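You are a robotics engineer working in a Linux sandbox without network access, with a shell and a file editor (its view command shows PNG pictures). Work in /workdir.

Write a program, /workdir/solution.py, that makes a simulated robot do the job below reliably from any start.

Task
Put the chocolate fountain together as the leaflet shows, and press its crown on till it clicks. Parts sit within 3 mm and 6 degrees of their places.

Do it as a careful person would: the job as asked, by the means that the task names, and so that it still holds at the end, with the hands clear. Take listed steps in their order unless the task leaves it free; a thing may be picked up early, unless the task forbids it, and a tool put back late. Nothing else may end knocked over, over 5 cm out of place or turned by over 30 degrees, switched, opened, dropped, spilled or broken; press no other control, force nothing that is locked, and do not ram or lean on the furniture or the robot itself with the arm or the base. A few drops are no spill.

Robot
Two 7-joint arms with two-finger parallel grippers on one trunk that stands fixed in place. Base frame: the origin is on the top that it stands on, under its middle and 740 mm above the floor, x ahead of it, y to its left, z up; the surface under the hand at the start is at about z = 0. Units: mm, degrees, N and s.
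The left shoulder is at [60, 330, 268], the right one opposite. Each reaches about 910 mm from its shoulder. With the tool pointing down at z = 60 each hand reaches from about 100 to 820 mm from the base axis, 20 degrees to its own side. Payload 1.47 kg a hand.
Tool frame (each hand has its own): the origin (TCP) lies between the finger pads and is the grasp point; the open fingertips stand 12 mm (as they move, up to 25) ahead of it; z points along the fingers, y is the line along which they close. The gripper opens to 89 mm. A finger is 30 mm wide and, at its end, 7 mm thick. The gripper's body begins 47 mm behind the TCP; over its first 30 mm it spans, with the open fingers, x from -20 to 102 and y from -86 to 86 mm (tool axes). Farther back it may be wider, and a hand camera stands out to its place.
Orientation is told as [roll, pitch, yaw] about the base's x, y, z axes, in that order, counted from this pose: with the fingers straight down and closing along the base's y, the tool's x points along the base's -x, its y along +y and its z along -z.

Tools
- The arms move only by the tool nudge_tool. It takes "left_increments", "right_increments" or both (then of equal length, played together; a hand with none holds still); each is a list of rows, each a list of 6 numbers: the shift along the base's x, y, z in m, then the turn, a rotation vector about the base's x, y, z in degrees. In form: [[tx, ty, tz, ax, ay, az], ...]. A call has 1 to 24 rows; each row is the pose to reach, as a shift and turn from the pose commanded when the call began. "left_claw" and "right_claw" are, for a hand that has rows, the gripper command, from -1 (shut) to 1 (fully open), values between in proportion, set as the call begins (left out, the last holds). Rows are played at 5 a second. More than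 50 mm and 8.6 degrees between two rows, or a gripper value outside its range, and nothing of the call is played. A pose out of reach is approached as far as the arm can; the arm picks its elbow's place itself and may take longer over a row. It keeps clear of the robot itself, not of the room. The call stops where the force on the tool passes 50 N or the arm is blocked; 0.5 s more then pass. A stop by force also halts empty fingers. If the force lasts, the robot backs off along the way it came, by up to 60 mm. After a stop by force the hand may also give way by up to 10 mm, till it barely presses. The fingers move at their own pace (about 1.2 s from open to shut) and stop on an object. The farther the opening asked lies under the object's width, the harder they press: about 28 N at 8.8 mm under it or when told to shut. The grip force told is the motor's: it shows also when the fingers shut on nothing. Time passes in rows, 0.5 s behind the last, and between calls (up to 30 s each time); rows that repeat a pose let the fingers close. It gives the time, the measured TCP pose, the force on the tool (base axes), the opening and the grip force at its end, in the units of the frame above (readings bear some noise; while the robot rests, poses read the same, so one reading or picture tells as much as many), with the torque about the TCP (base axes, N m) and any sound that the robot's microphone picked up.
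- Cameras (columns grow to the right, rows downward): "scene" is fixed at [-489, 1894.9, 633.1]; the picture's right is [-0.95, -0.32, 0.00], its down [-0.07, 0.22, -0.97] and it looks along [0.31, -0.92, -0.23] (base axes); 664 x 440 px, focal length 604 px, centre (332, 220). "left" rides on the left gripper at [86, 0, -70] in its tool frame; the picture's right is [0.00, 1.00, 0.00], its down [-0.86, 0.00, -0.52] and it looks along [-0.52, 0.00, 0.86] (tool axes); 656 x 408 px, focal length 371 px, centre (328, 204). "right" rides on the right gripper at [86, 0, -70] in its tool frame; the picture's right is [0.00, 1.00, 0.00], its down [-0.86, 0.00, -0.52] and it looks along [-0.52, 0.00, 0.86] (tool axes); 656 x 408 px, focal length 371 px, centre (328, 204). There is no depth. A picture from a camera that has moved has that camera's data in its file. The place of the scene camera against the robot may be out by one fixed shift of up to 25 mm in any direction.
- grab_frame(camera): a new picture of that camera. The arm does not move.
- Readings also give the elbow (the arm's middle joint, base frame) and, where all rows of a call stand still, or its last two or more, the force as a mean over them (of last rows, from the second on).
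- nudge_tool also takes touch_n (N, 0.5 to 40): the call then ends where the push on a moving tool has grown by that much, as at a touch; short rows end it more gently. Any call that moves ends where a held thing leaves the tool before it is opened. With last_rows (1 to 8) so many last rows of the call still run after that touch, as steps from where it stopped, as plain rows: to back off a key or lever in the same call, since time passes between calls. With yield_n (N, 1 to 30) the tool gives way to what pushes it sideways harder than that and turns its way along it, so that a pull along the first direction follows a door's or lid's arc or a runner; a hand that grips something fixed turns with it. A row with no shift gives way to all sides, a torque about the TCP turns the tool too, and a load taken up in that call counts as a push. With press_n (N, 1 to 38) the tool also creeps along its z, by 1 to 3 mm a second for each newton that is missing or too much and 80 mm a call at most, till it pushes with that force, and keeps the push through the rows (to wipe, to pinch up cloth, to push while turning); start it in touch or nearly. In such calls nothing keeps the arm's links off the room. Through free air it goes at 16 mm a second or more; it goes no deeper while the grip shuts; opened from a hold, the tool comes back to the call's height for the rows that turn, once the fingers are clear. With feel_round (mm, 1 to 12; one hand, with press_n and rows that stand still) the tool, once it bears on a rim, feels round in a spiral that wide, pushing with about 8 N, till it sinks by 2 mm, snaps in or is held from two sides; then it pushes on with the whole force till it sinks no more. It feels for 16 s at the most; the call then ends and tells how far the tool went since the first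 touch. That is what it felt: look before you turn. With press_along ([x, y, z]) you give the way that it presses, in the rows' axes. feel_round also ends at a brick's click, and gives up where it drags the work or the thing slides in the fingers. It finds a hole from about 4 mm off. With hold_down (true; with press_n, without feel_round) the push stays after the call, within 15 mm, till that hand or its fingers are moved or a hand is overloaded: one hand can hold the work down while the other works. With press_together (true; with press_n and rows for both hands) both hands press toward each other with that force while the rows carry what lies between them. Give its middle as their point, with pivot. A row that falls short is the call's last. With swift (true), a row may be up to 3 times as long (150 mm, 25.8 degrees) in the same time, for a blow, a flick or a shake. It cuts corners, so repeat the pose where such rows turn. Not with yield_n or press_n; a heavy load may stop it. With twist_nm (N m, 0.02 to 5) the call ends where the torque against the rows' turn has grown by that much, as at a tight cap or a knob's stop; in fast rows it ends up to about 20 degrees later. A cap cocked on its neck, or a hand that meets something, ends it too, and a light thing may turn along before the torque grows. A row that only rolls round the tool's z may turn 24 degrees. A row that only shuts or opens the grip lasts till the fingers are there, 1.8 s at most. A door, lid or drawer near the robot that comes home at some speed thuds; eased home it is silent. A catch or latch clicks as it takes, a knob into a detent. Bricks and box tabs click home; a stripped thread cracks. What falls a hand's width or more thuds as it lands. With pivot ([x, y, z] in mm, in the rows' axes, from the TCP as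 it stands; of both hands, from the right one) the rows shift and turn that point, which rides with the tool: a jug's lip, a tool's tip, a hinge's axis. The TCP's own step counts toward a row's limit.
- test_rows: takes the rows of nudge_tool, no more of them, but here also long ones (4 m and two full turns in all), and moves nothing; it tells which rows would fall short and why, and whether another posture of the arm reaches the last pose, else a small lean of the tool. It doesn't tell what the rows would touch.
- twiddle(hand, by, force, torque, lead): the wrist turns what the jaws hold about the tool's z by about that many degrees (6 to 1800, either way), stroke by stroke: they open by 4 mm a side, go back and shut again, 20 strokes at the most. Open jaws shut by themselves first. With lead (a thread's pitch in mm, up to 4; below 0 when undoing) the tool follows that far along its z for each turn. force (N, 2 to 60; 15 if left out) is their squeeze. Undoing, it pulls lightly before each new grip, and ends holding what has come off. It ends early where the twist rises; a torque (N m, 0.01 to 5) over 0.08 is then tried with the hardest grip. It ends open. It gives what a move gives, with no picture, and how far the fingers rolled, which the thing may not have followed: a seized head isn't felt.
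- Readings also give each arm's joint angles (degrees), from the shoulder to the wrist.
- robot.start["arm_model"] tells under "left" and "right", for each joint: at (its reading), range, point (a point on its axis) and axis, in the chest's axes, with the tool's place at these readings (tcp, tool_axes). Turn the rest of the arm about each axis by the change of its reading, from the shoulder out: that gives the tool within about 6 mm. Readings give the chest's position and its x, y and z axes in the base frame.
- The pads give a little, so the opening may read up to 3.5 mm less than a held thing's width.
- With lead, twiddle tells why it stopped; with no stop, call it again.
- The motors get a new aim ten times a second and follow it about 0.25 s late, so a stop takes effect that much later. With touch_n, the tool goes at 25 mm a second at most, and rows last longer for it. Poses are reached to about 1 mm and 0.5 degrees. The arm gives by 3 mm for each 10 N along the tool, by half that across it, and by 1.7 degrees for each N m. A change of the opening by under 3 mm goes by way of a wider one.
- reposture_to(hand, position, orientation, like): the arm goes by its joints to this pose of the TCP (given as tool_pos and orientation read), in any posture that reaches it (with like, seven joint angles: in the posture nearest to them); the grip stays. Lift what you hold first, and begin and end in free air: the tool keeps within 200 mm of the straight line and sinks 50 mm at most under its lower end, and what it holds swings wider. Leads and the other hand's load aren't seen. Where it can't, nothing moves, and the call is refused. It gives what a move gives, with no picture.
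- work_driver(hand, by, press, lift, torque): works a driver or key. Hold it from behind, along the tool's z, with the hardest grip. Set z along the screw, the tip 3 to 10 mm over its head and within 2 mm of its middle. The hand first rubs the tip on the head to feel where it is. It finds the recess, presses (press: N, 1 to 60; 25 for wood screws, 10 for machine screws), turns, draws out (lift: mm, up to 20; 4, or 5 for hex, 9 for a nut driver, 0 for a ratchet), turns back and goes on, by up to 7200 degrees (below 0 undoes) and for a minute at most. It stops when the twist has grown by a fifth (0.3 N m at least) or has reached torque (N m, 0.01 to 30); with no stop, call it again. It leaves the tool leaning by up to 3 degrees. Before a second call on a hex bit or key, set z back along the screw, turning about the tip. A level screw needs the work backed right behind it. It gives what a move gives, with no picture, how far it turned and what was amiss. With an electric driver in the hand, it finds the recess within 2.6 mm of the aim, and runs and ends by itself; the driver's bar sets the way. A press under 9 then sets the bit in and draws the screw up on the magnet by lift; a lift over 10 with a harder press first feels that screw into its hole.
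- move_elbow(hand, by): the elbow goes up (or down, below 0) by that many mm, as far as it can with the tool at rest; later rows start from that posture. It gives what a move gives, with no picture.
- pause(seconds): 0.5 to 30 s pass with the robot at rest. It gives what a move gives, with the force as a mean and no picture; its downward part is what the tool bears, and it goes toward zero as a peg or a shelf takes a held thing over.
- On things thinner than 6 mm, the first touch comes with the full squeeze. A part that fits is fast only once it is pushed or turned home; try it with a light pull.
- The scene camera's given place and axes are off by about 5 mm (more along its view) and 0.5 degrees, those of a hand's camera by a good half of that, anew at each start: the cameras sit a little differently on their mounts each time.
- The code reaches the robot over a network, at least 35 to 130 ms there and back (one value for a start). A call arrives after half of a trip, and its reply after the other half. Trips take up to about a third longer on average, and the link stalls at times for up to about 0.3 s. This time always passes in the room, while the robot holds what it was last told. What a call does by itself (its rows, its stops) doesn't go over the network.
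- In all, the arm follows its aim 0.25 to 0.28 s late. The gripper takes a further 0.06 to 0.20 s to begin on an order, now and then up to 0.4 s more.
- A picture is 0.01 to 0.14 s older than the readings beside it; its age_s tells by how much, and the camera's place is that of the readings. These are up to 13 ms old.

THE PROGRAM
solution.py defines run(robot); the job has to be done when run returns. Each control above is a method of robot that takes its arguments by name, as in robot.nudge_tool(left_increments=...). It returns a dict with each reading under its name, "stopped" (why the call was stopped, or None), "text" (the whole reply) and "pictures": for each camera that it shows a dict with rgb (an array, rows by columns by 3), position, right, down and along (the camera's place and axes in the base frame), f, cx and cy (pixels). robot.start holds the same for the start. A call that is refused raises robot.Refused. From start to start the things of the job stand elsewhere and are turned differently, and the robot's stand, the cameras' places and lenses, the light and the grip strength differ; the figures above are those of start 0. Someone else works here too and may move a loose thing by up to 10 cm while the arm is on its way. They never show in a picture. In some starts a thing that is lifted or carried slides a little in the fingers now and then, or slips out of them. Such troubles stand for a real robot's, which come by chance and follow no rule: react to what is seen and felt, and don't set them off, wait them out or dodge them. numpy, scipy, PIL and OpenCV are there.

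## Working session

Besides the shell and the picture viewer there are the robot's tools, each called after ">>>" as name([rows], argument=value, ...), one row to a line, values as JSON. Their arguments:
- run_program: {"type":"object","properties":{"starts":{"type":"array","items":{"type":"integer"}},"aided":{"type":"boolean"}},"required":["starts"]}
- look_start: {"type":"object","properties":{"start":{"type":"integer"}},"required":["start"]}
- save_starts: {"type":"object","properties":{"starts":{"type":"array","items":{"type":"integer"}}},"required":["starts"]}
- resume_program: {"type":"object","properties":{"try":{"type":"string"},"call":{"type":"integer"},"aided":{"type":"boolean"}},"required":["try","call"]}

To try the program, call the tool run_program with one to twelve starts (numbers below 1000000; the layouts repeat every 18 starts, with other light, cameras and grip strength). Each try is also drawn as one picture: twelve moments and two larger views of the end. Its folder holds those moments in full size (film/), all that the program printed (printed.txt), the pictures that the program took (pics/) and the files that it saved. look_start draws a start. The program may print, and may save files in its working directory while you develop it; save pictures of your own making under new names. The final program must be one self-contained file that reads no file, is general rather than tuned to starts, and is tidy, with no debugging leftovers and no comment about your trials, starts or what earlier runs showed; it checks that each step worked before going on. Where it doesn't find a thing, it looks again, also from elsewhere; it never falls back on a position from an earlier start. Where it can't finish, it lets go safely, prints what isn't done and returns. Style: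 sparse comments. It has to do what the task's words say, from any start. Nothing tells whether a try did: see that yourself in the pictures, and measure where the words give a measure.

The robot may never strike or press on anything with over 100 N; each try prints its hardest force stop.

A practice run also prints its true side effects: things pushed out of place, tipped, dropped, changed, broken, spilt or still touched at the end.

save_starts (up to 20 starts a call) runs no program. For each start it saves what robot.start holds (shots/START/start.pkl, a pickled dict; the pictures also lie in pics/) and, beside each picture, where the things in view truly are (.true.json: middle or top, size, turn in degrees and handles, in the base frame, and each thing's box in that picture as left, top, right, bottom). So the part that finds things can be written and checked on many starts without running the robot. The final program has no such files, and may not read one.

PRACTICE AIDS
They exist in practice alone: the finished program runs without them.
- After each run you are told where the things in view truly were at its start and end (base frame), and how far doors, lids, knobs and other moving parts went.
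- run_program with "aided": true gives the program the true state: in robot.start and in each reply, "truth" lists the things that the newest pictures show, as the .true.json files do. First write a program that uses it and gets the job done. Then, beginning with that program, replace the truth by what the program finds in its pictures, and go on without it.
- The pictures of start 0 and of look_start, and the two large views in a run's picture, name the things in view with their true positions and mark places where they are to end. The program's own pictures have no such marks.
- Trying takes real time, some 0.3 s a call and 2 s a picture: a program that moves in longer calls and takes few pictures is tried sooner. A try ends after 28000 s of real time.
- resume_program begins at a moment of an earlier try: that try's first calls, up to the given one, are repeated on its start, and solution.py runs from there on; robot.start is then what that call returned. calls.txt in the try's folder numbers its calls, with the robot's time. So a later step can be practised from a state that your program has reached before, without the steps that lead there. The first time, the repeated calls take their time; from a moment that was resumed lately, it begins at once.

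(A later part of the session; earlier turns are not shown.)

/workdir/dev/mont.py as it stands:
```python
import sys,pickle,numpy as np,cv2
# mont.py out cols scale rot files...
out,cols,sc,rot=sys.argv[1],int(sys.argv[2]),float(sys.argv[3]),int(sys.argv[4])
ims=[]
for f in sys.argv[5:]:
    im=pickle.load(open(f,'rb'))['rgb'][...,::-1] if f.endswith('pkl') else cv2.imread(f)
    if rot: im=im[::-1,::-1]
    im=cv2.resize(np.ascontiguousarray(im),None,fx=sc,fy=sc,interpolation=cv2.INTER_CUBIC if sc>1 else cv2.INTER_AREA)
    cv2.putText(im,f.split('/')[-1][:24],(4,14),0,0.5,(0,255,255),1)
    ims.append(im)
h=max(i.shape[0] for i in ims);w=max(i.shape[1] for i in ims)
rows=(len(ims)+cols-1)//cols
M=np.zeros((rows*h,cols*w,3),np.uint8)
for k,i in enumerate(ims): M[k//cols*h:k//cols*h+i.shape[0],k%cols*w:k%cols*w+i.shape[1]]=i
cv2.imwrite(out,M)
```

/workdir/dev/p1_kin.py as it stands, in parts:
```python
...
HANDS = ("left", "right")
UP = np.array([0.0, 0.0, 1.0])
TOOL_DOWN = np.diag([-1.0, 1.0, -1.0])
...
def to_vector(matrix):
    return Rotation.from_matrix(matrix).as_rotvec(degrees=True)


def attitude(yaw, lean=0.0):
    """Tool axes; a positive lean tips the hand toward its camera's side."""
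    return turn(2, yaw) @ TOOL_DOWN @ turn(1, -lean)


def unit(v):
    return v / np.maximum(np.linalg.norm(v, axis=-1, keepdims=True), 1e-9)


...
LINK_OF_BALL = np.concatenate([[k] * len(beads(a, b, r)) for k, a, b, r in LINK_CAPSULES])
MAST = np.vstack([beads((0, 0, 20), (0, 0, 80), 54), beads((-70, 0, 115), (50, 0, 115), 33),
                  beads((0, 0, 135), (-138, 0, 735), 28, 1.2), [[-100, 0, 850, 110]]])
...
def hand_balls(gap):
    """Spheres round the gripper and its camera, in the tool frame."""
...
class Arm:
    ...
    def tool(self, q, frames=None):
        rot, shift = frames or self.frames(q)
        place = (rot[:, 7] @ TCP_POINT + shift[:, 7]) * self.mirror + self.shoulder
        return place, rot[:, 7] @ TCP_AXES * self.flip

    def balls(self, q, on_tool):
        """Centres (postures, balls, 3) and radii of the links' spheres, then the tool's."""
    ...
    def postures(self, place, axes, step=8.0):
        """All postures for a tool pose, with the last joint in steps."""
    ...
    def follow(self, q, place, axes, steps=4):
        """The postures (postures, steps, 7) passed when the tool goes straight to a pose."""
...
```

```bash
cd /workdir; cat > dev/p2_plan.py <<'E'


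# ---------------------------------------------------------------- planning

# Room to keep from: the bench, the side wall, the back of the bench, the parts, the rest of
# the robot, and the arm itself.
MARGINS = np.array([4.0, 10.0, 4.0, 8.0, 16.0, 14.0])
COMFORT = np.array([15.0, 40.0, 45.0, 30.0, 50.0, 45.0])


def apart(a, ra, b, rb):
    """Smallest gap between the spheres a (postures, balls, 3) and b (..., balls, 3)."""
    square = ((a ** 2).sum(-1)[..., None] + (b ** 2).sum(-1)[..., None, :]
              - 2 * a @ np.swapaxes(b, -1, -2))
    return (np.sqrt(np.maximum(square, 0)) - ra[:, None] - rb).min((1, 2))


class Space:
    """What one arm has to keep clear of. Drums are upright cylinders: x, y, r, top."""

    def __init__(self, arm, on_tool, drums, others, wall, back):
        self.arm, self.on_tool = arm, on_tool
        self.drums = np.array(list(drums) + [[0, 0, 0, -999]], float)
        self.others = np.vstack([others, MAST])
        self.wall, self.back = wall, back

    def gaps(self, q):
        q = np.atleast_2d(q)
        if len(q) > 400:
            return np.vstack([self.gaps(q[i:i + 400]) for i in range(0, len(q), 400)])
        every, radii = self.arm.balls(q, self.on_tool)
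        link = np.r_[LINK_OF_BALL, np.full(len(self.on_tool), 7)]
        c, r = every[:, link > 0], radii[link > 0]
        x, y, z = np.moveaxis(c, -1, 0)
        # The leaflet leans back from the line x = back; the window is behind it.
        slope = ((self.back + 0.45 * z - x) * 0.91, self.back + 170 - x)
        side = np.hypot(x[..., None] - self.drums[:, 0], y[..., None] - self.drums[:, 1])
        side, above = side - self.drums[:, 2], z[..., None] - self.drums[:, 3]
        drums = np.where((side > 0) & (above > 0), np.hypot(side, above), np.maximum(side, above))

        def own(far, near):
            return apart(every[:, far], radii[far], every[:, near], radii[near])

        itself = np.minimum.reduce([own(link >= 6, link <= 3), own(link >= 4, link <= 1),
                                    own(link == 7, link == 4)])
        return np.c_[(z - r).min(1), (y - r).min(1) - self.wall, (np.minimum(*slope) - r).min(1),
                     (drums.min(2) - r).min(1),
                     apart(c, r, self.others[:, :3], self.others[:, 3]), itself]

    def cost(self, q):
        """How awkward postures are; infinite where they are not clear."""
        q = np.atleast_2d(q)
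        gaps, slack = self.gaps(q), self.arm.slack(q)
        tight = np.maximum(COMFORT - gaps, 0) / (COMFORT - MARGINS)
        elbow = self.arm.balls(q, self.on_tool[:1])[0][:, LINK_OF_BALL == 3, 2].mean(1)
        cost = (tight ** 2).sum(1) * 3 + (np.maximum(35 - slack, 0) / 20) ** 2
        cost += (np.maximum(520 - elbow, 0) / 220) ** 2 + (q[:, 4] / 140) ** 2
        return np.where((gaps >= MARGINS).all(1) & (slack > 8), cost, np.inf)

    def route(self, a, b, rng, most_tilt=180.0):
        """Postures that lead from a to b in clear straight joint moves, or None."""
        ends = self.gaps([a, b])
        axes = self.arm.tool([a, b])[1]
        upright = axes[0].T @ UP

        def clear(p, q):
            n = int(np.abs(q - p).max() / 2.5) + 2
            way = np.linspace(p, q, n)
            place, facing = self.arm.tool(way)
            chord = np.linspace(place[0], place[-1], n)
            if (np.linalg.norm(place - chord, axis=1).max() > 160
                    or place[:, 2].min() < min(place[0, 2], place[-1, 2]) - 35
                    or (facing @ upright)[:, 2].min() < np.cos(np.radians(most_tilt)) - 1e-9):
                return False
            # Close to an end, no more room is asked for than there is at that end.
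            need = np.minimum.reduce([
                np.tile(MARGINS + 8, (n, 1)),
                ends[0] - 2 + 0.25 * np.maximum(np.abs(way - a).max(1, keepdims=True) - 15, 0),
                ends[1] - 2 + 0.25 * np.maximum(np.abs(way - b).max(1, keepdims=True) - 15, 0)])
            return all((self.gaps(way[s]) >= need[s]).all() for s in (np.s_[2::5], np.s_[:]))

        if clear(a, b):
            return [b]
        vias = []
        for q in (a, b):
            place, facing = self.arm.tool(q)
            for shift in itertools.product((0, -70), (0, -70, 70), (60, 140)):
                vias.append(self.arm.follow(q, place[0] + shift, facing[0], 2)[0, -1])
        vias = np.array(vias)
        for spread, count in ((12, 120), (25, 200), (45, 400)):
            ends_of = np.vstack([a, vias[:12]]), np.vstack([b, vias[12:]])
            share = rng.random((count, 1))
            more = (ends_of[0][rng.integers(0, 13, count)] * share
                    + ends_of[1][rng.integers(0, 13, count)] * (1 - share))
            vias = np.vstack([vias, more + rng.normal(0, spread, more.shape)])
            good = vias[self.arm.slack(vias) > 6]
            good = good[(self.gaps(good) > MARGINS + 10).all(1)]
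            good = good[(self.arm.tool(good)[1] @ upright)[:, 2] >= np.cos(np.radians(most_tilt))]
            good = good[np.argsort(np.linalg.norm(good - a, axis=1)
                                   + np.linalg.norm(good - b, axis=1))][:spread * 3]
            from_a, to_b = [], []
            for via in good:
                first, second = clear(a, via), clear(via, b)
                if first and second:
                    return [via, b]
                from_a += [via] * first
                to_b += [via] * second
            pairs = sorted(itertools.product(from_a, to_b), key=lambda p: np.abs(p[0] - p[1]).max())
            for p, q in pairs[:spread * 2]:
                if clear(p, q):
                    return [p, q, b]
        return None
E
cat > dev/x_bot.py <<'E'

import pickle,time
CAM=np.array([86,0,-70.]); ALONG=np.array([-0.5176,0,0.8556])
class Bot:
    def __init__(s,robot):
        s.r=robot; s.last=robot.start; s.truth={}; s.upd(robot.start)
        s.arm={h:Arm(h,robot.start) for h in HANDS}; s.rng=np.random.default_rng(0)
        s.aim={h:s.pose(h) for h in HANDS}; s.n=0; s.skip=set()
    def tr(s,o):
        for x in o.get('truth') or []: s.truth[x['name']]=x
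    def upd(s,o):
        s.last=o; s.tr(o); return o
    def pose(s,h): return np.array(s.last[h+'_tool_pos'],float),Rotation.from_euler('xyz',s.last[h+'_orientation'],degrees=True).as_matrix()@TOOL_DOWN
    def q(s,h): return np.array(s.last[h+'_joint angles'],float)
    def space(s,h,extra=None):
        o=HANDS[h=='left']; c,r=s.arm[o].balls(s.q(o),hand_balls(89))
        dr=[[*t['centre'][:2],t['size'][0]/2,t['foot_top_z'][1]] for n,t in s.truth.items() if 'size' in t and t['size'][0]<200 and n not in s.skip]
        wall=s.truth['tier tray']['centre'][1]-335 if 'tier tray' in s.truth else -500
        back=s.truth['fountain leaflet']['centre'][0]-105 if 'fountain leaflet' in s.truth else 460
        hb=hand_balls(s.last[h+'_finger_gap'])
        return Space(s.arm[h],hb if extra is None else np.vstack([hb,extra]),dr,np.c_[c[0],r],wall,back)
    def goto(s,h,poses,extra=None):
        t0=time.time()
        sp=s.space(h,extra); Q=np.vstack([s.arm[h].postures(p,R) for p,R in poses])
        if not len(Q): print('no ik'); return False
        c=sp.cost(Q)+np.abs(Q-s.q(h)).max(1)/100
        for i in np.argsort(c)[:4]:
            if not np.isfinite(c[i]): break
            way=sp.route(s.q(h),Q[i],s.rng)
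            if way is None: print('no route'); continue
            try:
                for q in way:
                    p,R=s.arm[h].tool(q); t1=s.last['time'];dq=np.abs(q-s.q(h)).max()
                    o=s.upd(s.r.reposture_to(hand=h,position=p[0].tolist(),orientation=Rotation.from_matrix(R[0]@TOOL_DOWN).as_euler('xyz',degrees=True).tolist(),like=q.tolist()))
                    s.aim[h]=(p[0],R[0])
                    print('repost',h,p[0].round(1),'err',(s.pose(h)[0]-p[0]).round(1),'q',q.round(0),'dq',np.abs(s.q(h)-q).max().round(1),'moved',dq.round(0),'dt',round(o['time']-t1,1),'gaps',sp.gaps(q)[0].round(0),o['stopped'])
                return True
            except s.r.Refused as e: print('refused',e,q.round(0),sp.gaps(q)[0].round(0))
        print('goto failed'); return False
    def look(s,h,target,dist,yaws,leans):
        poses=[]
        for y in yaws:
            for l in leans:
                R=attitude(y,l); poses.append((np.array(target,float)-R@(ALONG*dist+CAM),R))
        return s.goto(h,poses)
    def line(s,h,p=None,R=None,claw=None,step=30,astep=8,hold=2,**kw):
        p0,Ra=s.aim[h]
        p=p0 if p is None else np.array(p,float); R=Ra if R is None else R
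        d=p-p0; rv=to_vector(R@Ra.T)
        n=max(1,int(np.ceil(max(np.linalg.norm(d)/step,np.linalg.norm(rv)/astep))))
        rows=[list(d*k/n/1000)+list(rv*k/n) for k in range(1,n+1)]
        rows+=[rows[-1]]*hold
        a={h+'_increments':[[float(v) for v in r] for r in rows]}
        if claw is not None: a[h+'_claw']=claw
        o=s.upd(s.r.nudge_tool(**a,**kw))
        s.aim[h]=s.pose(h) if o['stopped'] or kw.get('press_n') else (p,R)
        print('line',h,np.round(p,1),'->',o[h+'_tool_pos'],o[h+'_orientation'],'F',o[h+'_ft_force'],'T',o[h+'_wrist_torque'],'gap',o[h+'_finger_gap'],o[h+'_grasp_force'],'stop',o['stopped'],'t',o['time'],'|',' | '.join(o['text'].split('chest axes')[1].split('\n')[1:]))
        return o
    def pic(s,c,name=None):
        o=s.r.grab_frame(camera=c); s.tr(o)
        p=o['pictures'][c]; s.n+=1
        pickle.dump(dict(p,cam=c,truth=dict(s.truth),read={k:v for k,v in s.last.items() if k not in('pictures','truth')}),open('%03d_%s.pkl'%(s.n,name),'wb'))
        return p
    def C(s,n): return np.array([v for k,v in s.truth.items() if n in k and 'tray' not in k][0]['centre'])
E
cat dev/p1_kin.py dev/p2_plan.py dev/x_bot.py > solution.py; cat >> solution.py <<'E'
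def run(robot):
    b=Bot(robot)
    al=range(0,360,15)
    b.goto('left',[(np.array([330,480,350.]),attitude(y)) for y in al])
    b.goto('right',[(np.array([400,-100,250.]),attitude(180))])
    for tgt,yaws,leans in (([400,-100,330],[-90],[55]),):
        b.look('left',tgt,330,yaws,leans); b.pic('left','grip')
        b.line('right',R=attitude(270)); b.pic('left','grip')
        b.line('right',claw=0.1,hold=7); b.pic('left','grip'); b.pic('right','fing')
        b.line('right',claw=-0.5,hold=7); b.pic('left','grip'); b.pic('right','fing')
        b.line('right',claw=-0.8,hold=7); b.pic('left','grip'); b.pic('right','fing')
        b.line('right',claw=1,hold=7)
    b.goto('left',[(np.array([330,480,350.]),attitude(y)) for y in al])
    for n,d in (('large',190),('medium',170),('small',170),('crown',170),('base',210)):
        for yaws,leans in (([90,105,120],[0]),([240,255,270],[0]),(al,[-31]),(al,[25]),(al,[38])):
            if b.look('right',b.C(n)+[0,0,10],d+(40 if leans[0]>20 else 0),yaws,leans): b.pic('right',n)
    b.goto('right',[(np.array([380,-280,350.]),attitude(y)) for y in al])
    for n,d in (('basin',220),('auger',250),('column',250),('base',210)):
        for yaws,leans in (([90,105,120],[0]),([240,255,270],[0]),(al,[-31]),(al,[25]),(al,[38])):
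            if b.look('left',b.C(n)+[0,0,10],d+(40 if leans[0]>20 else 0),yaws,leans): b.pic('left',n)
E
```

```text
(no output)
```

>>> run_program(starts=[10], aided=true)

```text
start 10: the program crashed; ended at 0 s after 0 calls; force stops 0; side effects: none; picture: runs/005_start10/film.png
truly, at the start (base frame, mm): fountain base middle [258.0, 43.0, 45.0], turned -79.0 degrees; fountain basin middle [356.0, 349.0, 23.0], turned 88.0 degrees; auger middle [221.0, 275.0, 81.0], turned 88.0 degrees; fountain column middle [265.0, 172.0, 73.0], turned -89.0 degrees; large tier middle [366.0, -166.0, 23.0], turned 90.0 degrees; medium tier middle [224.0, -264.0, 23.0], turned 66.0 degrees; small tier middle [218.0, -128.0, 23.0], turned -166.0 degrees; fountain crown middle [475.0, -414.0, 14.0], turned 44.0 degrees; tier tray middle [308.0, -211.0, 6.0], turned -90.0 degrees; basin tray middle [316.0, 346.0, 12.0], turned -92.0 degrees; fountain leaflet middle [597.0, 38.0, 133.0], turned -86.0 degrees
truly, at the end (base frame, mm): fountain base middle [258.0, 43.0, 45.0], turned -79.0 degrees; fountain basin middle [356.0, 349.0, 23.0], turned 88.0 degrees; auger middle [221.0, 275.0, 81.0], turned 88.0 degrees; fountain column middle [265.0, 172.0, 73.0], turned -89.0 degrees; large tier middle [366.0, -166.0, 23.0], turned 90.0 degrees; medium tier middle [224.0, -264.0, 23.0], turned 66.0 degrees; small tier middle [218.0, -128.0, 23.0], turned -166.0 degrees; fountain crown middle [475.0, -414.0, 14.0], turned 44.0 degrees; tier tray middle [308.0, -211.0, 6.0], turned -90.0 degrees; basin tray middle [316.0, 346.0, 12.0], turned -92.0 degrees; fountain leaflet middle [597.0, 38.0, 133.0], turned -86.0 degrees
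Traceback (most recent call last):
  File "solution.py", line 370, in run
    b.goto('left',[(np.array([330,480,350.]),attitude(y)) for y in al])
    ~~~~~~^^^^^^^^^^^^^^^^^^^^^^^^^^^^^^^^^^^^^^^^^^^^^^^^^^^^^^^^^^^^^
  File "solution.py", line 328, in goto
    c=sp.cost(Q)+np.abs(Q-s.q(h)).max(1)/100
      ~~~~~~~^^^
  File "solution.py", line 245, in cost
    elbow = self.arm.balls(q, self.on_tool[:1])[0][:, LINK_OF_BALL == 3, 2].mean(1)
            ~~~~~~~~~~~~~~~~~~~~~~~~~~~~~~~~~~~~~~^^^^^^^^^^^^^^^^^^^^^^^^^
IndexError: boolean index did not match indexed array along axis 1; size of axis is 47 but size of corresponding boolean axis is 46
```

```bash
cd /workdir; for f in dev/p2_plan.py solution.py; do sed -i 's/self.arm.balls(q, self.on_tool\[:1\])/self.arm.balls(q, self.on_tool[:0])/' $f; done; wc -l solution.py
```

```text
386 solution.py
```

>>> run_program(starts=[10], aided=true)

```text
start 10: the program ran to its end; ended at 150 s after 115 calls; force stops 0; side effects: none; picture: runs/006_start10/film.png
truly, at the start (base frame, mm): fountain base middle [258.0, 43.0, 45.0], turned -79.0 degrees; fountain basin middle [356.0, 349.0, 23.0], turned 88.0 degrees; auger middle [221.0, 275.0, 81.0], turned 88.0 degrees; fountain column middle [265.0, 172.0, 73.0], turned -89.0 degrees; large tier middle [366.0, -166.0, 23.0], turned 90.0 degrees; medium tier middle [224.0, -264.0, 23.0], turned 66.0 degrees; small tier middle [218.0, -128.0, 23.0], turned -166.0 degrees; fountain crown middle [475.0, -414.0, 14.0], turned 44.0 degrees; tier tray middle [308.0, -211.0, 6.0], turned -90.0 degrees; basin tray middle [316.0, 346.0, 12.0], turned -92.0 degrees; fountain leaflet middle [597.0, 38.0, 133.0], turned -86.0 degrees
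truly, at the end (base frame, mm): fountain base middle [341.0, 40.0, 45.0], turned -81.0 degrees; fountain basin middle [356.0, 349.0, 23.0], turned 88.0 degrees; auger middle [221.0, 275.0, 81.0], turned 88.0 degrees; fountain column middle [265.0, 172.0, 73.0], turned -89.0 degrees; large tier middle [366.0, -166.0, 23.0], turned 90.0 degrees; medium tier middle [224.0, -264.0, 23.0], turned 66.0 degrees; small tier middle [218.0, -128.0, 23.0], turned -166.0 degrees; fountain crown middle [475.0, -414.0, 14.0], turned 44.0 degrees; fountain leaflet middle [597.0, 38.0, 133.0], turned -86.0 degrees; basin tray middle [316.0, 346.0, 12.0], turned -92.0 degrees; tier tray middle [308.0, -211.0, 6.0], turned -90.0 degrees; green t-shirt middle [611.0, 467.0, 32.0]; orange t-shirt middle [618.0, -353.0, 36.0]
0.1] q [-109.   69.  150.  157.  -28.   90.    0.] dq 2.8 moved 76.0 dt 2.3 gaps [149. 688. 269.  84. 239.  88.] None
repost left [316.2 312.1 153.8] err [0.1 0.2 0.2] q [-88.  33.  82. 129.  -4.  92.   5.] dq 2.0 moved 67.0 dt 2.5 gaps [115. 801.  90.  74. 253. 151.] None
repost left [242.7 312.6 234.9] err [ 0.2 -0.2 -0.2] q [-17. -67.  15. 160.  14.  86.  48.] dq 0.5 moved 98.0 dt 2.7 gaps [149. 721. 269.  84. 148.  58.] None
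repost left [230.6 239.3 236.7] err [ 0.   0.2 -0.3] q [-11. -52.  46. 146.   8.  93. 120.] dq 0.2 moved 72.0 dt 2.5 gaps [149. 603. 271.  85. 115.  48.] None
repost left [255.5 403.8 225.3] err [-0.2  0.6 -0.1] q [-11. -41. -23. 150.   4.  86.  48.] dq 1.2 moved 72.0 dt 2.5 gaps [149. 737. 245. 115. 168. 107.] None
repost left [262.5 429.7 191.9] err [ 0.1 -0.3  0. ] q [-15. -21. -29. 144.  11.  87.  32.] dq 0.2 moved 19.0 dt 1.6 gaps [149. 741. 221. 115. 185. 126.] None
repost left [286.7 134.4 226.9] err [ 0.  -0.4  0.2] q [ 31. -35.   8. 148.   5.  67. -24.] dq 1.0 moved 56.0 dt 2.1 gaps [149. 585. 226.  77. 193. 181.] None
repost left [286.7 209.6 226.9] err [-0.2 -0.1 -0.5] q [-21. -58.  37. 152.  31.  81.  56.] dq 0.8 moved 80.0 dt 2.4 gaps [149. 671. 226.  67. 121.  77.] None
repost left [246.5 140.  228.7] err [-0.5 -0.5  0. ] q [  0. -53.  55. 145.  11.  78.  96.] dq 0.6 moved 40.0 dt 1.9 gaps [149. 532. 265.  77.  87.  89.] None
repost left [331.7 287.5 217.3] err [ 0.2  0.5 -0. ] q [-24. -28.  15. 144.  25.  82.  40.] dq 1.4 moved 56.0 dt 2.1 gaps [149. 734. 174.  77. 179. 141.] None
repost left [345.1 310.7 183.9] err [ 0.4  0.4 -0.5] q [-25. -11.   8. 139.  26.  83.  32.] dq 0.2 moved 16.0 dt 1.5 gaps [149. 748. 139.  78. 204. 172.] None
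repost left [269.3  23.3 164.7] err [-0.4 -0.1 -0.4] q [ 15. -18.  40. 142.  15.  53. -16.] dq 0.5 moved 48.0 dt 1.9 gaps [149. 474. 216.  63. 136. 173.] None
repost left [269.3  62.7 164.7] err [-0.   0.2 -0.2] q [-12. -41.  59. 146.  39.  64.  80.] dq 1.4 moved 96.0 dt 2.7 gaps [149. 557. 216.  53. 107. 126.] None
repost left [231.8  16.8 160.7] err [-0.  -0.2 -0.2] q [ -7. -29.  79. 136.   0.  63. 112.] dq 0.8 moved 38.0 dt 1.9 gaps [145. 429. 256.  55.  59. 172.] None
repost left [354.7  68.9 167.1] err [ 0.1  0.2 -0.3] q [-49.  23.  86. 124.  -2.  69.  56.] dq 2.0 moved 55.0 dt 2.2 gaps [149. 539.  89.  57. 237. 198.] None
repost left [402.4 146.3 141.7] err [-0.4  0.5 -0.1] q [-76.  23.  89. 136.  17.  55.  64.] dq 2.0 moved 28.0 dt 1.8 gaps [124. 651.  69.  55. 253. 169.] None
```

```bash
cd /workdir; R=runs/006_start10; grep -v '^repost' $R/printed.txt | cut -c1-250; grep -c repost $R/printed.txt; awk '/repost/{for(i=1;i<=NF;i++) if($i=="dq") printf "%s ",$(i+1)}' $R/printed.txt; echo; ls $R/*.pkl | xargs -n1 basename | tr '\n' ' '; python3 dev/mont.py pics/b.png 3 1 1 $R/00[1-8]*.pkl
```

```text
line right [ 400. -100.  250.] -> [399.1, -100.1, 249.4] [-0.1, 0.1, -90.2] F [-0.2, 0.8, -0.1] T [-0.02, 0.02, -0.02] gap 88.9 0.1 stop None t 14.1 | 
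line right [ 400. -100.  250.] -> [399.2, -100.1, 249.4] [-0.1, 0.1, -90.2] F [-0.1, -0.2, 0.1] T [0.03, 0.01, 0.0] gap 48.9 0.0 stop None t 17.0 | 
line right [ 400. -100.  250.] -> [399.1, -100.1, 249.4] [-0.1, 0.1, -90.2] F [0.3, -0.1, -1.2] T [0.0, -0.04, 0.02] gap 22.2 0.1 stop None t 19.7 | 
line right [ 400. -100.  250.] -> [399.2, -100.1, 249.4] [-0.1, 0.1, -90.2] F [-0.2, -0.1, 0.0] T [-0.05, 0.0, 0.0] gap 8.1 0.0 stop None t 22.4 | 
line right [ 400. -100.  250.] -> [399.2, -100.2, 249.2] [-0.1, 0.1, -90.2] F [0.5, -1.1, -1.1] T [-0.04, -0.01, -0.01] gap 88.8 0.0 stop None t 25.9 | 
goto failed
goto failed
59
1.6 1.1 0.5 3.0 3.2 1.4 1.4 2.0 1.0 0.8 1.9 4.7 1.9 2.6 2.6 1.1 0.8 1.5 1.6 0.8 0.3 0.6 1.4 1.9 1.9 2.5 1.6 1.9 1.1 0.3 3.9 1.1 1.3 0.7 0.6 2.2 1.2 0.9 0.6 2.1 0.7 2.4 1.3 2.8 2.0 0.5 0.2 1.2 0.2 1.0 0.8 0.6 1.4 0.2 0.5 1.4 0.8 2.0 2.0 
001_grip.pkl 002_grip.pkl 003_grip.pkl 004_fing.pkl 005_grip.pkl 006_fing.pkl 007_grip.pkl 008_fing.pkl 009_large.pkl 010_large.pkl 011_large.pkl 012_large.pkl 013_large.pkl 014_medium.pkl 015_medium.pkl 016_medium.pkl 017_medium.pkl 018_medium.pkl 019_small.pkl 020_small.pkl 021_small.pkl 022_small.pkl 023_small.pkl 024_crown.pkl 025_crown.pkl 026_crown.pkl 027_base.pkl 028_base.pkl 029_base.pkl 030_base.pkl 031_base.pkl 032_basin.pkl 033_basin.pkl 034_basin.pkl 035_basin.pkl 036_basin.pkl 037_auger.pkl 038_auger.pkl 039_auger.pkl 040_auger.pkl 041_auger.pkl 042_column.pkl 043_column.pkl 044_column.pkl 045_column.pkl 046_column.pkl 047_base.pkl 048_base.pkl 049_base.pkl 050_base.pkl 051_base.pkl 
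```

View /workdir/pics/b.png

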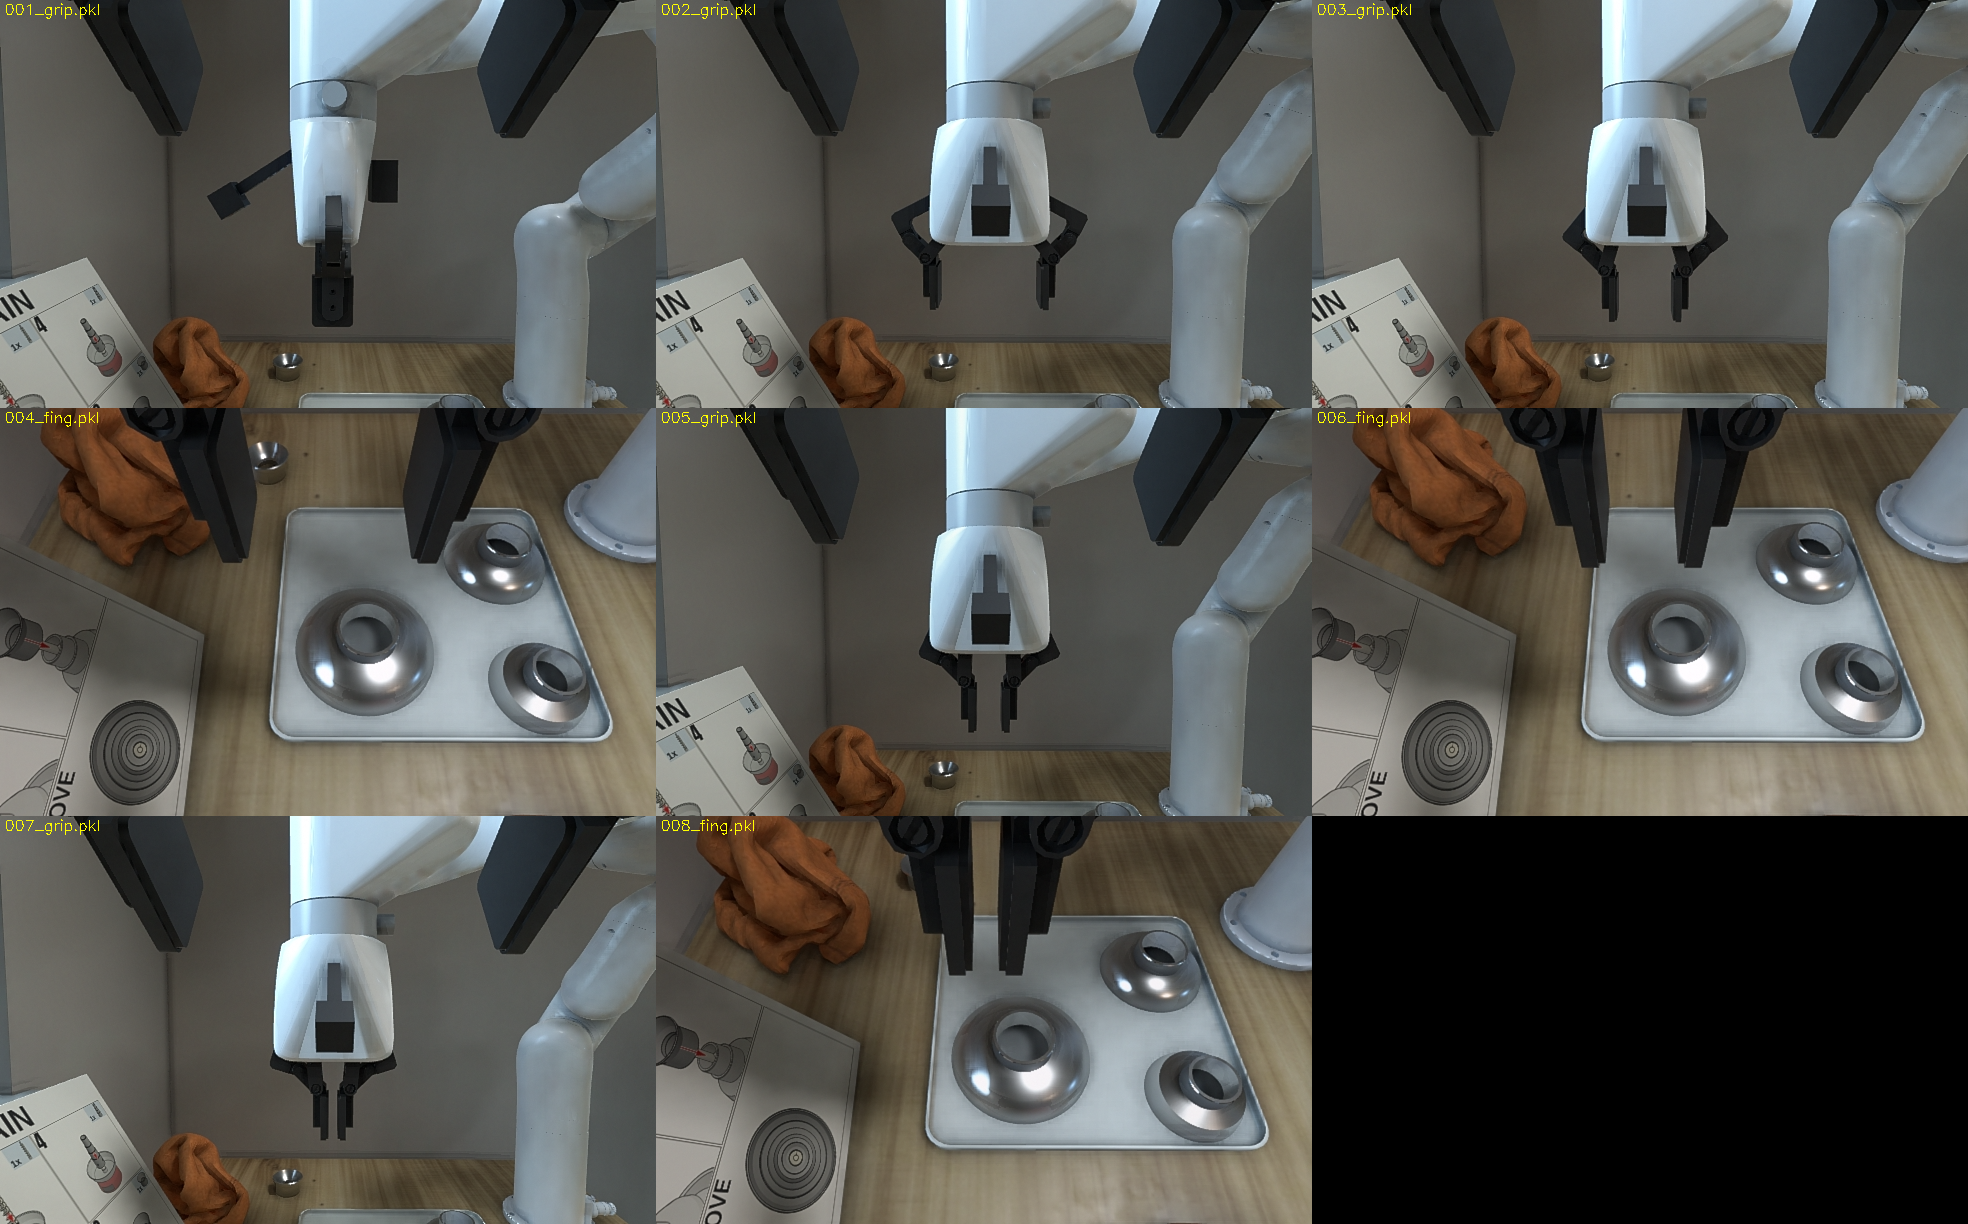

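```bash
cd /workdir; R=runs/006_start10; cat > dev/crop.py <<'E'
import sys,pickle,numpy as np,cv2
# crop.py out cols half scale files
out,cols,half,sc=sys.argv[1],int(sys.argv[2]),int(sys.argv[3]),float(sys.argv[4])
ims=[]
for f in sys.argv[5:]:
    im=pickle.load(open(f,'rb'))['rgb'][::-1,::-1,::-1]
    im=im[204-half:204+half,328-half:328+half]
    im=cv2.resize(np.ascontiguousarray(im),None,fx=sc,fy=sc,interpolation=cv2.INTER_CUBIC)
    cv2.putText(im,f.split('/')[-1][:24],(4,14),0,0.5,(0,255,255),1)
    ims.append(im)
while len(ims)%cols: ims.append(ims[0]*0)
cv2.imwrite(out,np.vstack([np.hstack(ims[i:i+cols]) for i in range(0,len(ims),cols)]))
E
python3 dev/crop.py pics/b.png 4 150 1.6 $R/0{11,13,16,18,21,23,24,26,34,36,49,51}*.pkl;  python3 dev/crop.py pics/a.png 3 125 2.5 $R/0{39,40,41,44,45,46}*.pkl
```

```text
(no output)
```

View /workdir/pics/b.png

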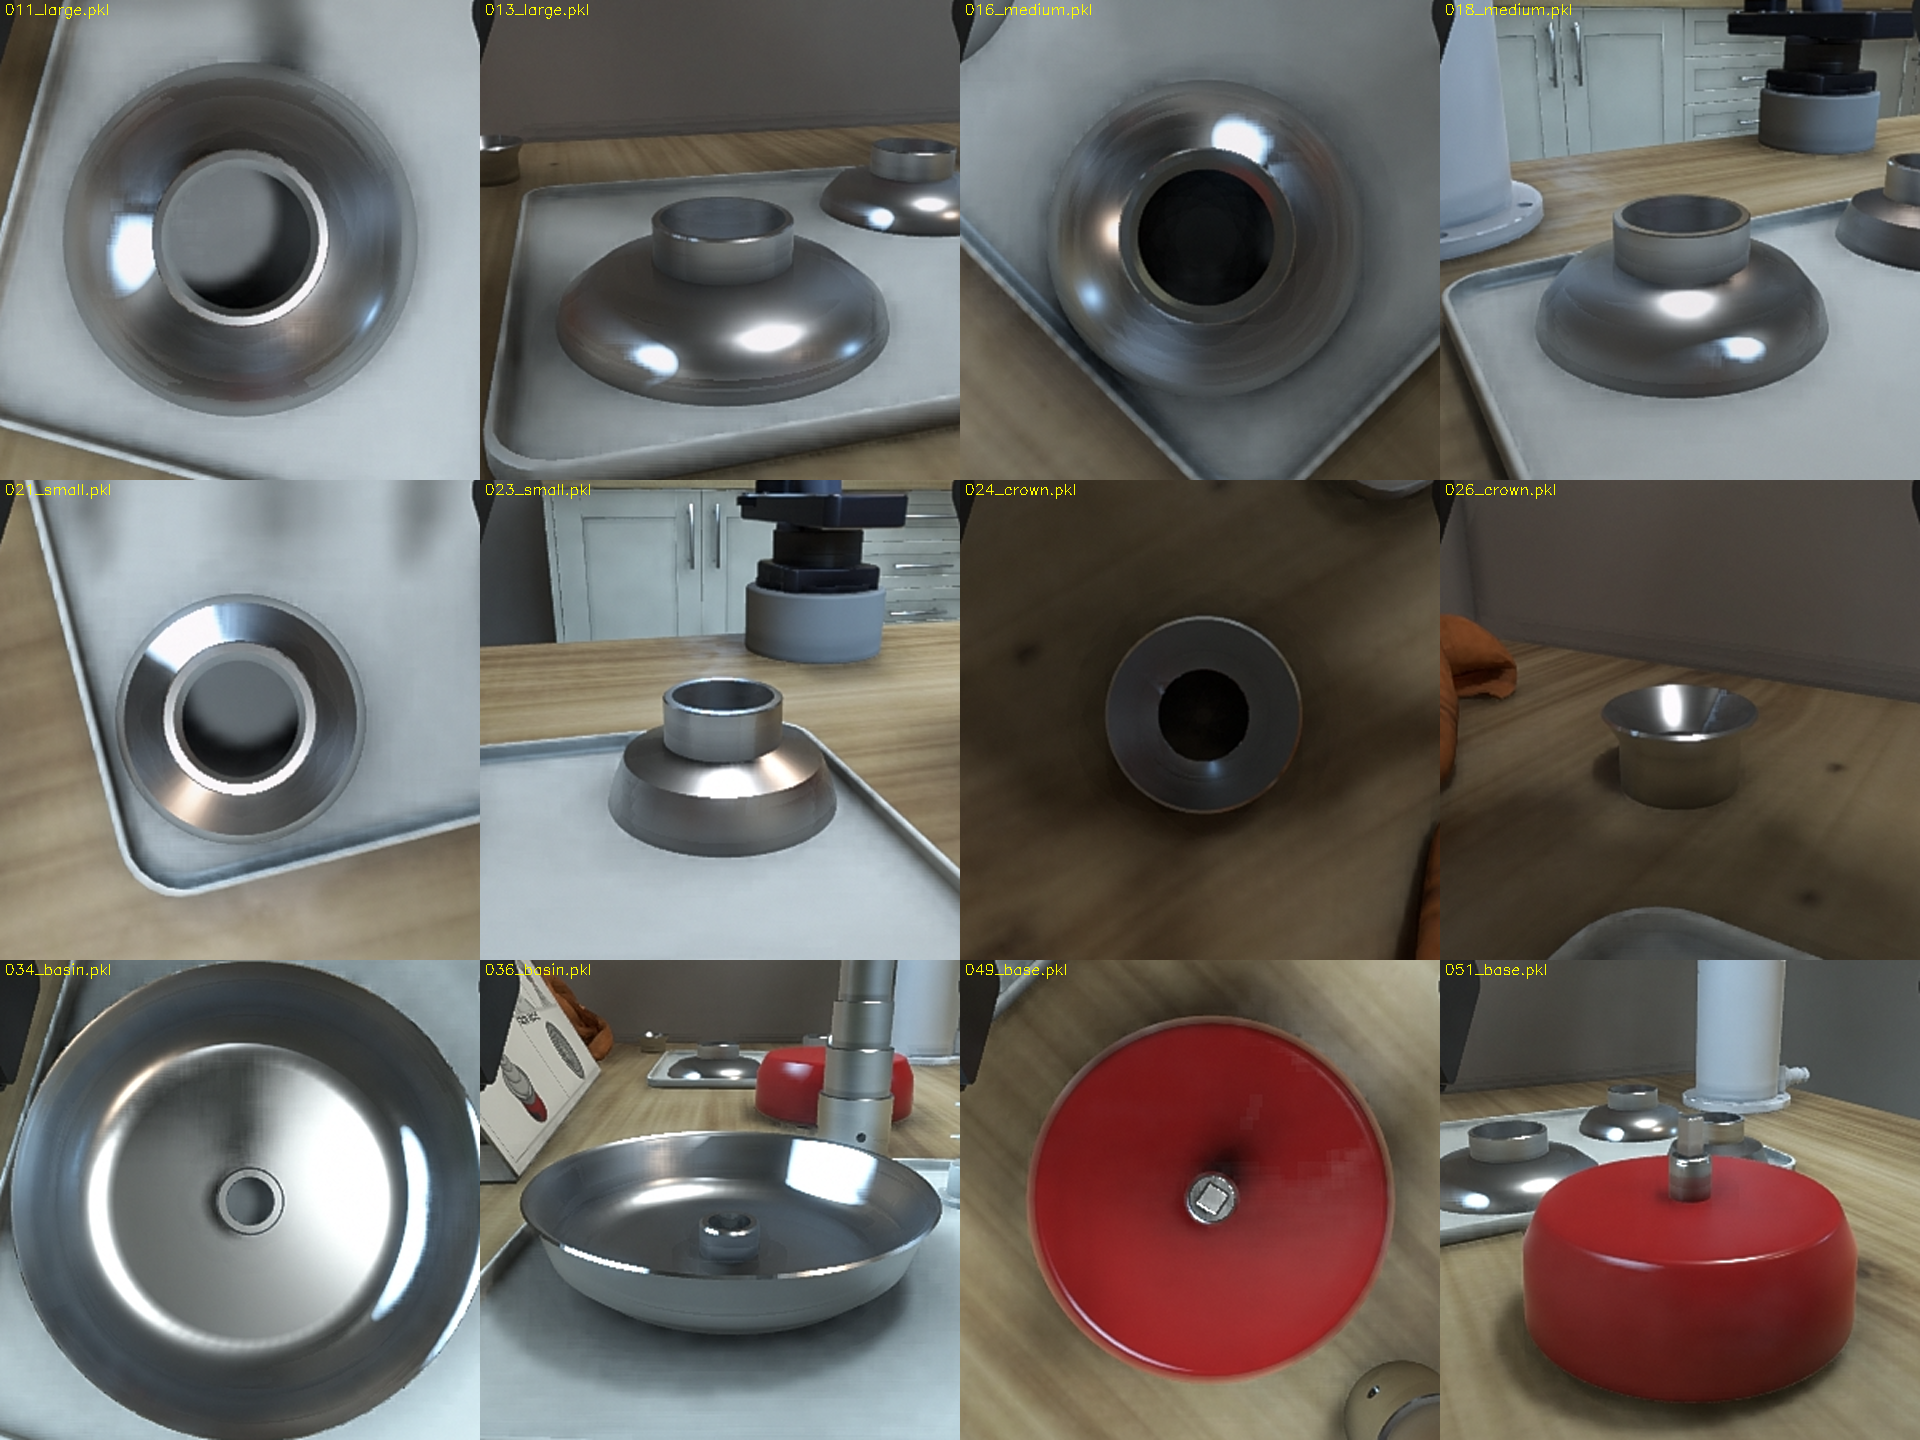

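View /workdir/pics/a.png

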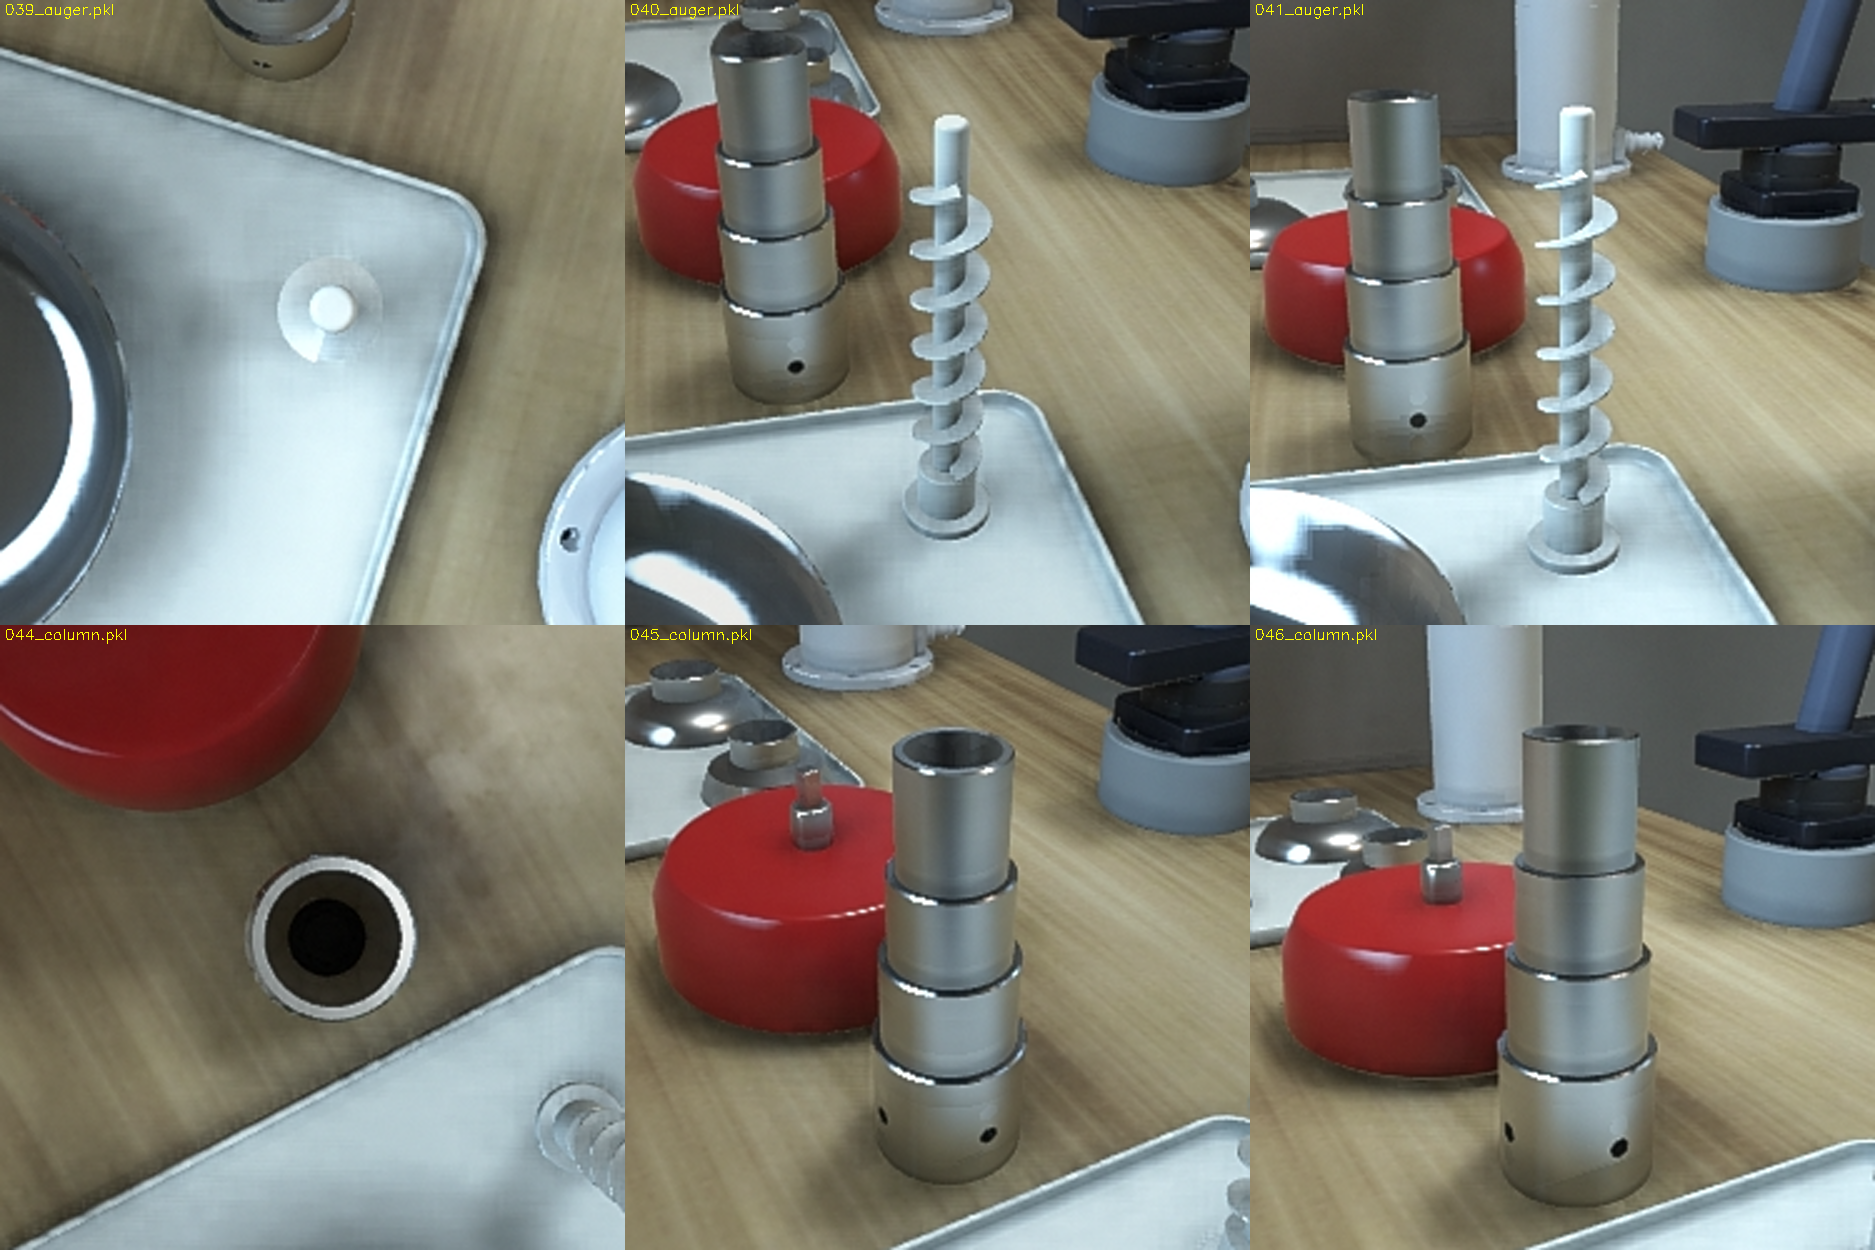

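```bash
cd /workdir; cat > dev/g1.py <<'E'
import pickle,glob,sys
exec(open('dev/p1_kin.py').read())
def proj(p,X):
    d=X-p['position'];z=d@p['along']
    return np.stack([p['cx']+p['f']*(d@p['right'])/z,p['cy']+p['f']*(d@p['down'])/z],-1)
# meridian-plane rectification: the plane through the axis facing the camera
ims=[]
for f,n in (('013','large'),('018','medium'),('023','small'),('026','crown'),('036','basin'),('051','base'),('041','auger'),('046','column')):
    p=pickle.load(open(glob.glob(f'runs/006_start10/{f}_*.pkl')[0],'rb'))
    t=[v for k,v in p['truth'].items() if n in k and 'tray' not in k][0]
    c=np.array([*t['centre'][:2],t['foot_top_z'][0]])
    d=c-p['position'];u=unit(np.cross(d,UP))
    s=0.2; W=min(t['size'][0]/2+8,95); W=45 if n in('auger','column','crown') else W
    r,z=np.meshgrid(np.arange(-W,W,s),np.arange(t['size'][2]+12,-12,-s))
    uv=proj(p,c+r[...,None]*u+z[...,None]*UP).astype('f4')
    im=cv2.remap(np.ascontiguousarray(p['rgb'][...,::-1]),uv[...,0],uv[...,1],cv2.INTER_CUBIC)
    im=(255*(im/255.)**0.75).astype(np.uint8)
    for a in range(-90,91,10):
        for b in range(0,160,10):
            cv2.circle(im,(int((a+W)/s),int((t['size'][2]+12-b)/s)),1 if a else 2,(0,255,255) if b%50 else (0,0,255),-1)
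    ims.append(im)
def pack(ims,vert):
    if vert:
        w=max(i.shape[1] for i in ims);return np.vstack([np.pad(i,((0,0),(0,w-i.shape[1]),(0,0))) for i in ims])
    h=max(i.shape[0] for i in ims);return np.hstack([np.pad(i,((0,h-i.shape[0]),(0,0),(0,0))) for i in ims])
cv2.imwrite('pics/b.png',pack([pack(ims[:3],0),pack([pack([ims[4],ims[5]],1),ims[6],ims[7]],0),ims[3]],1))
E
python3 dev/g1.py
```

```text
(no output)
```

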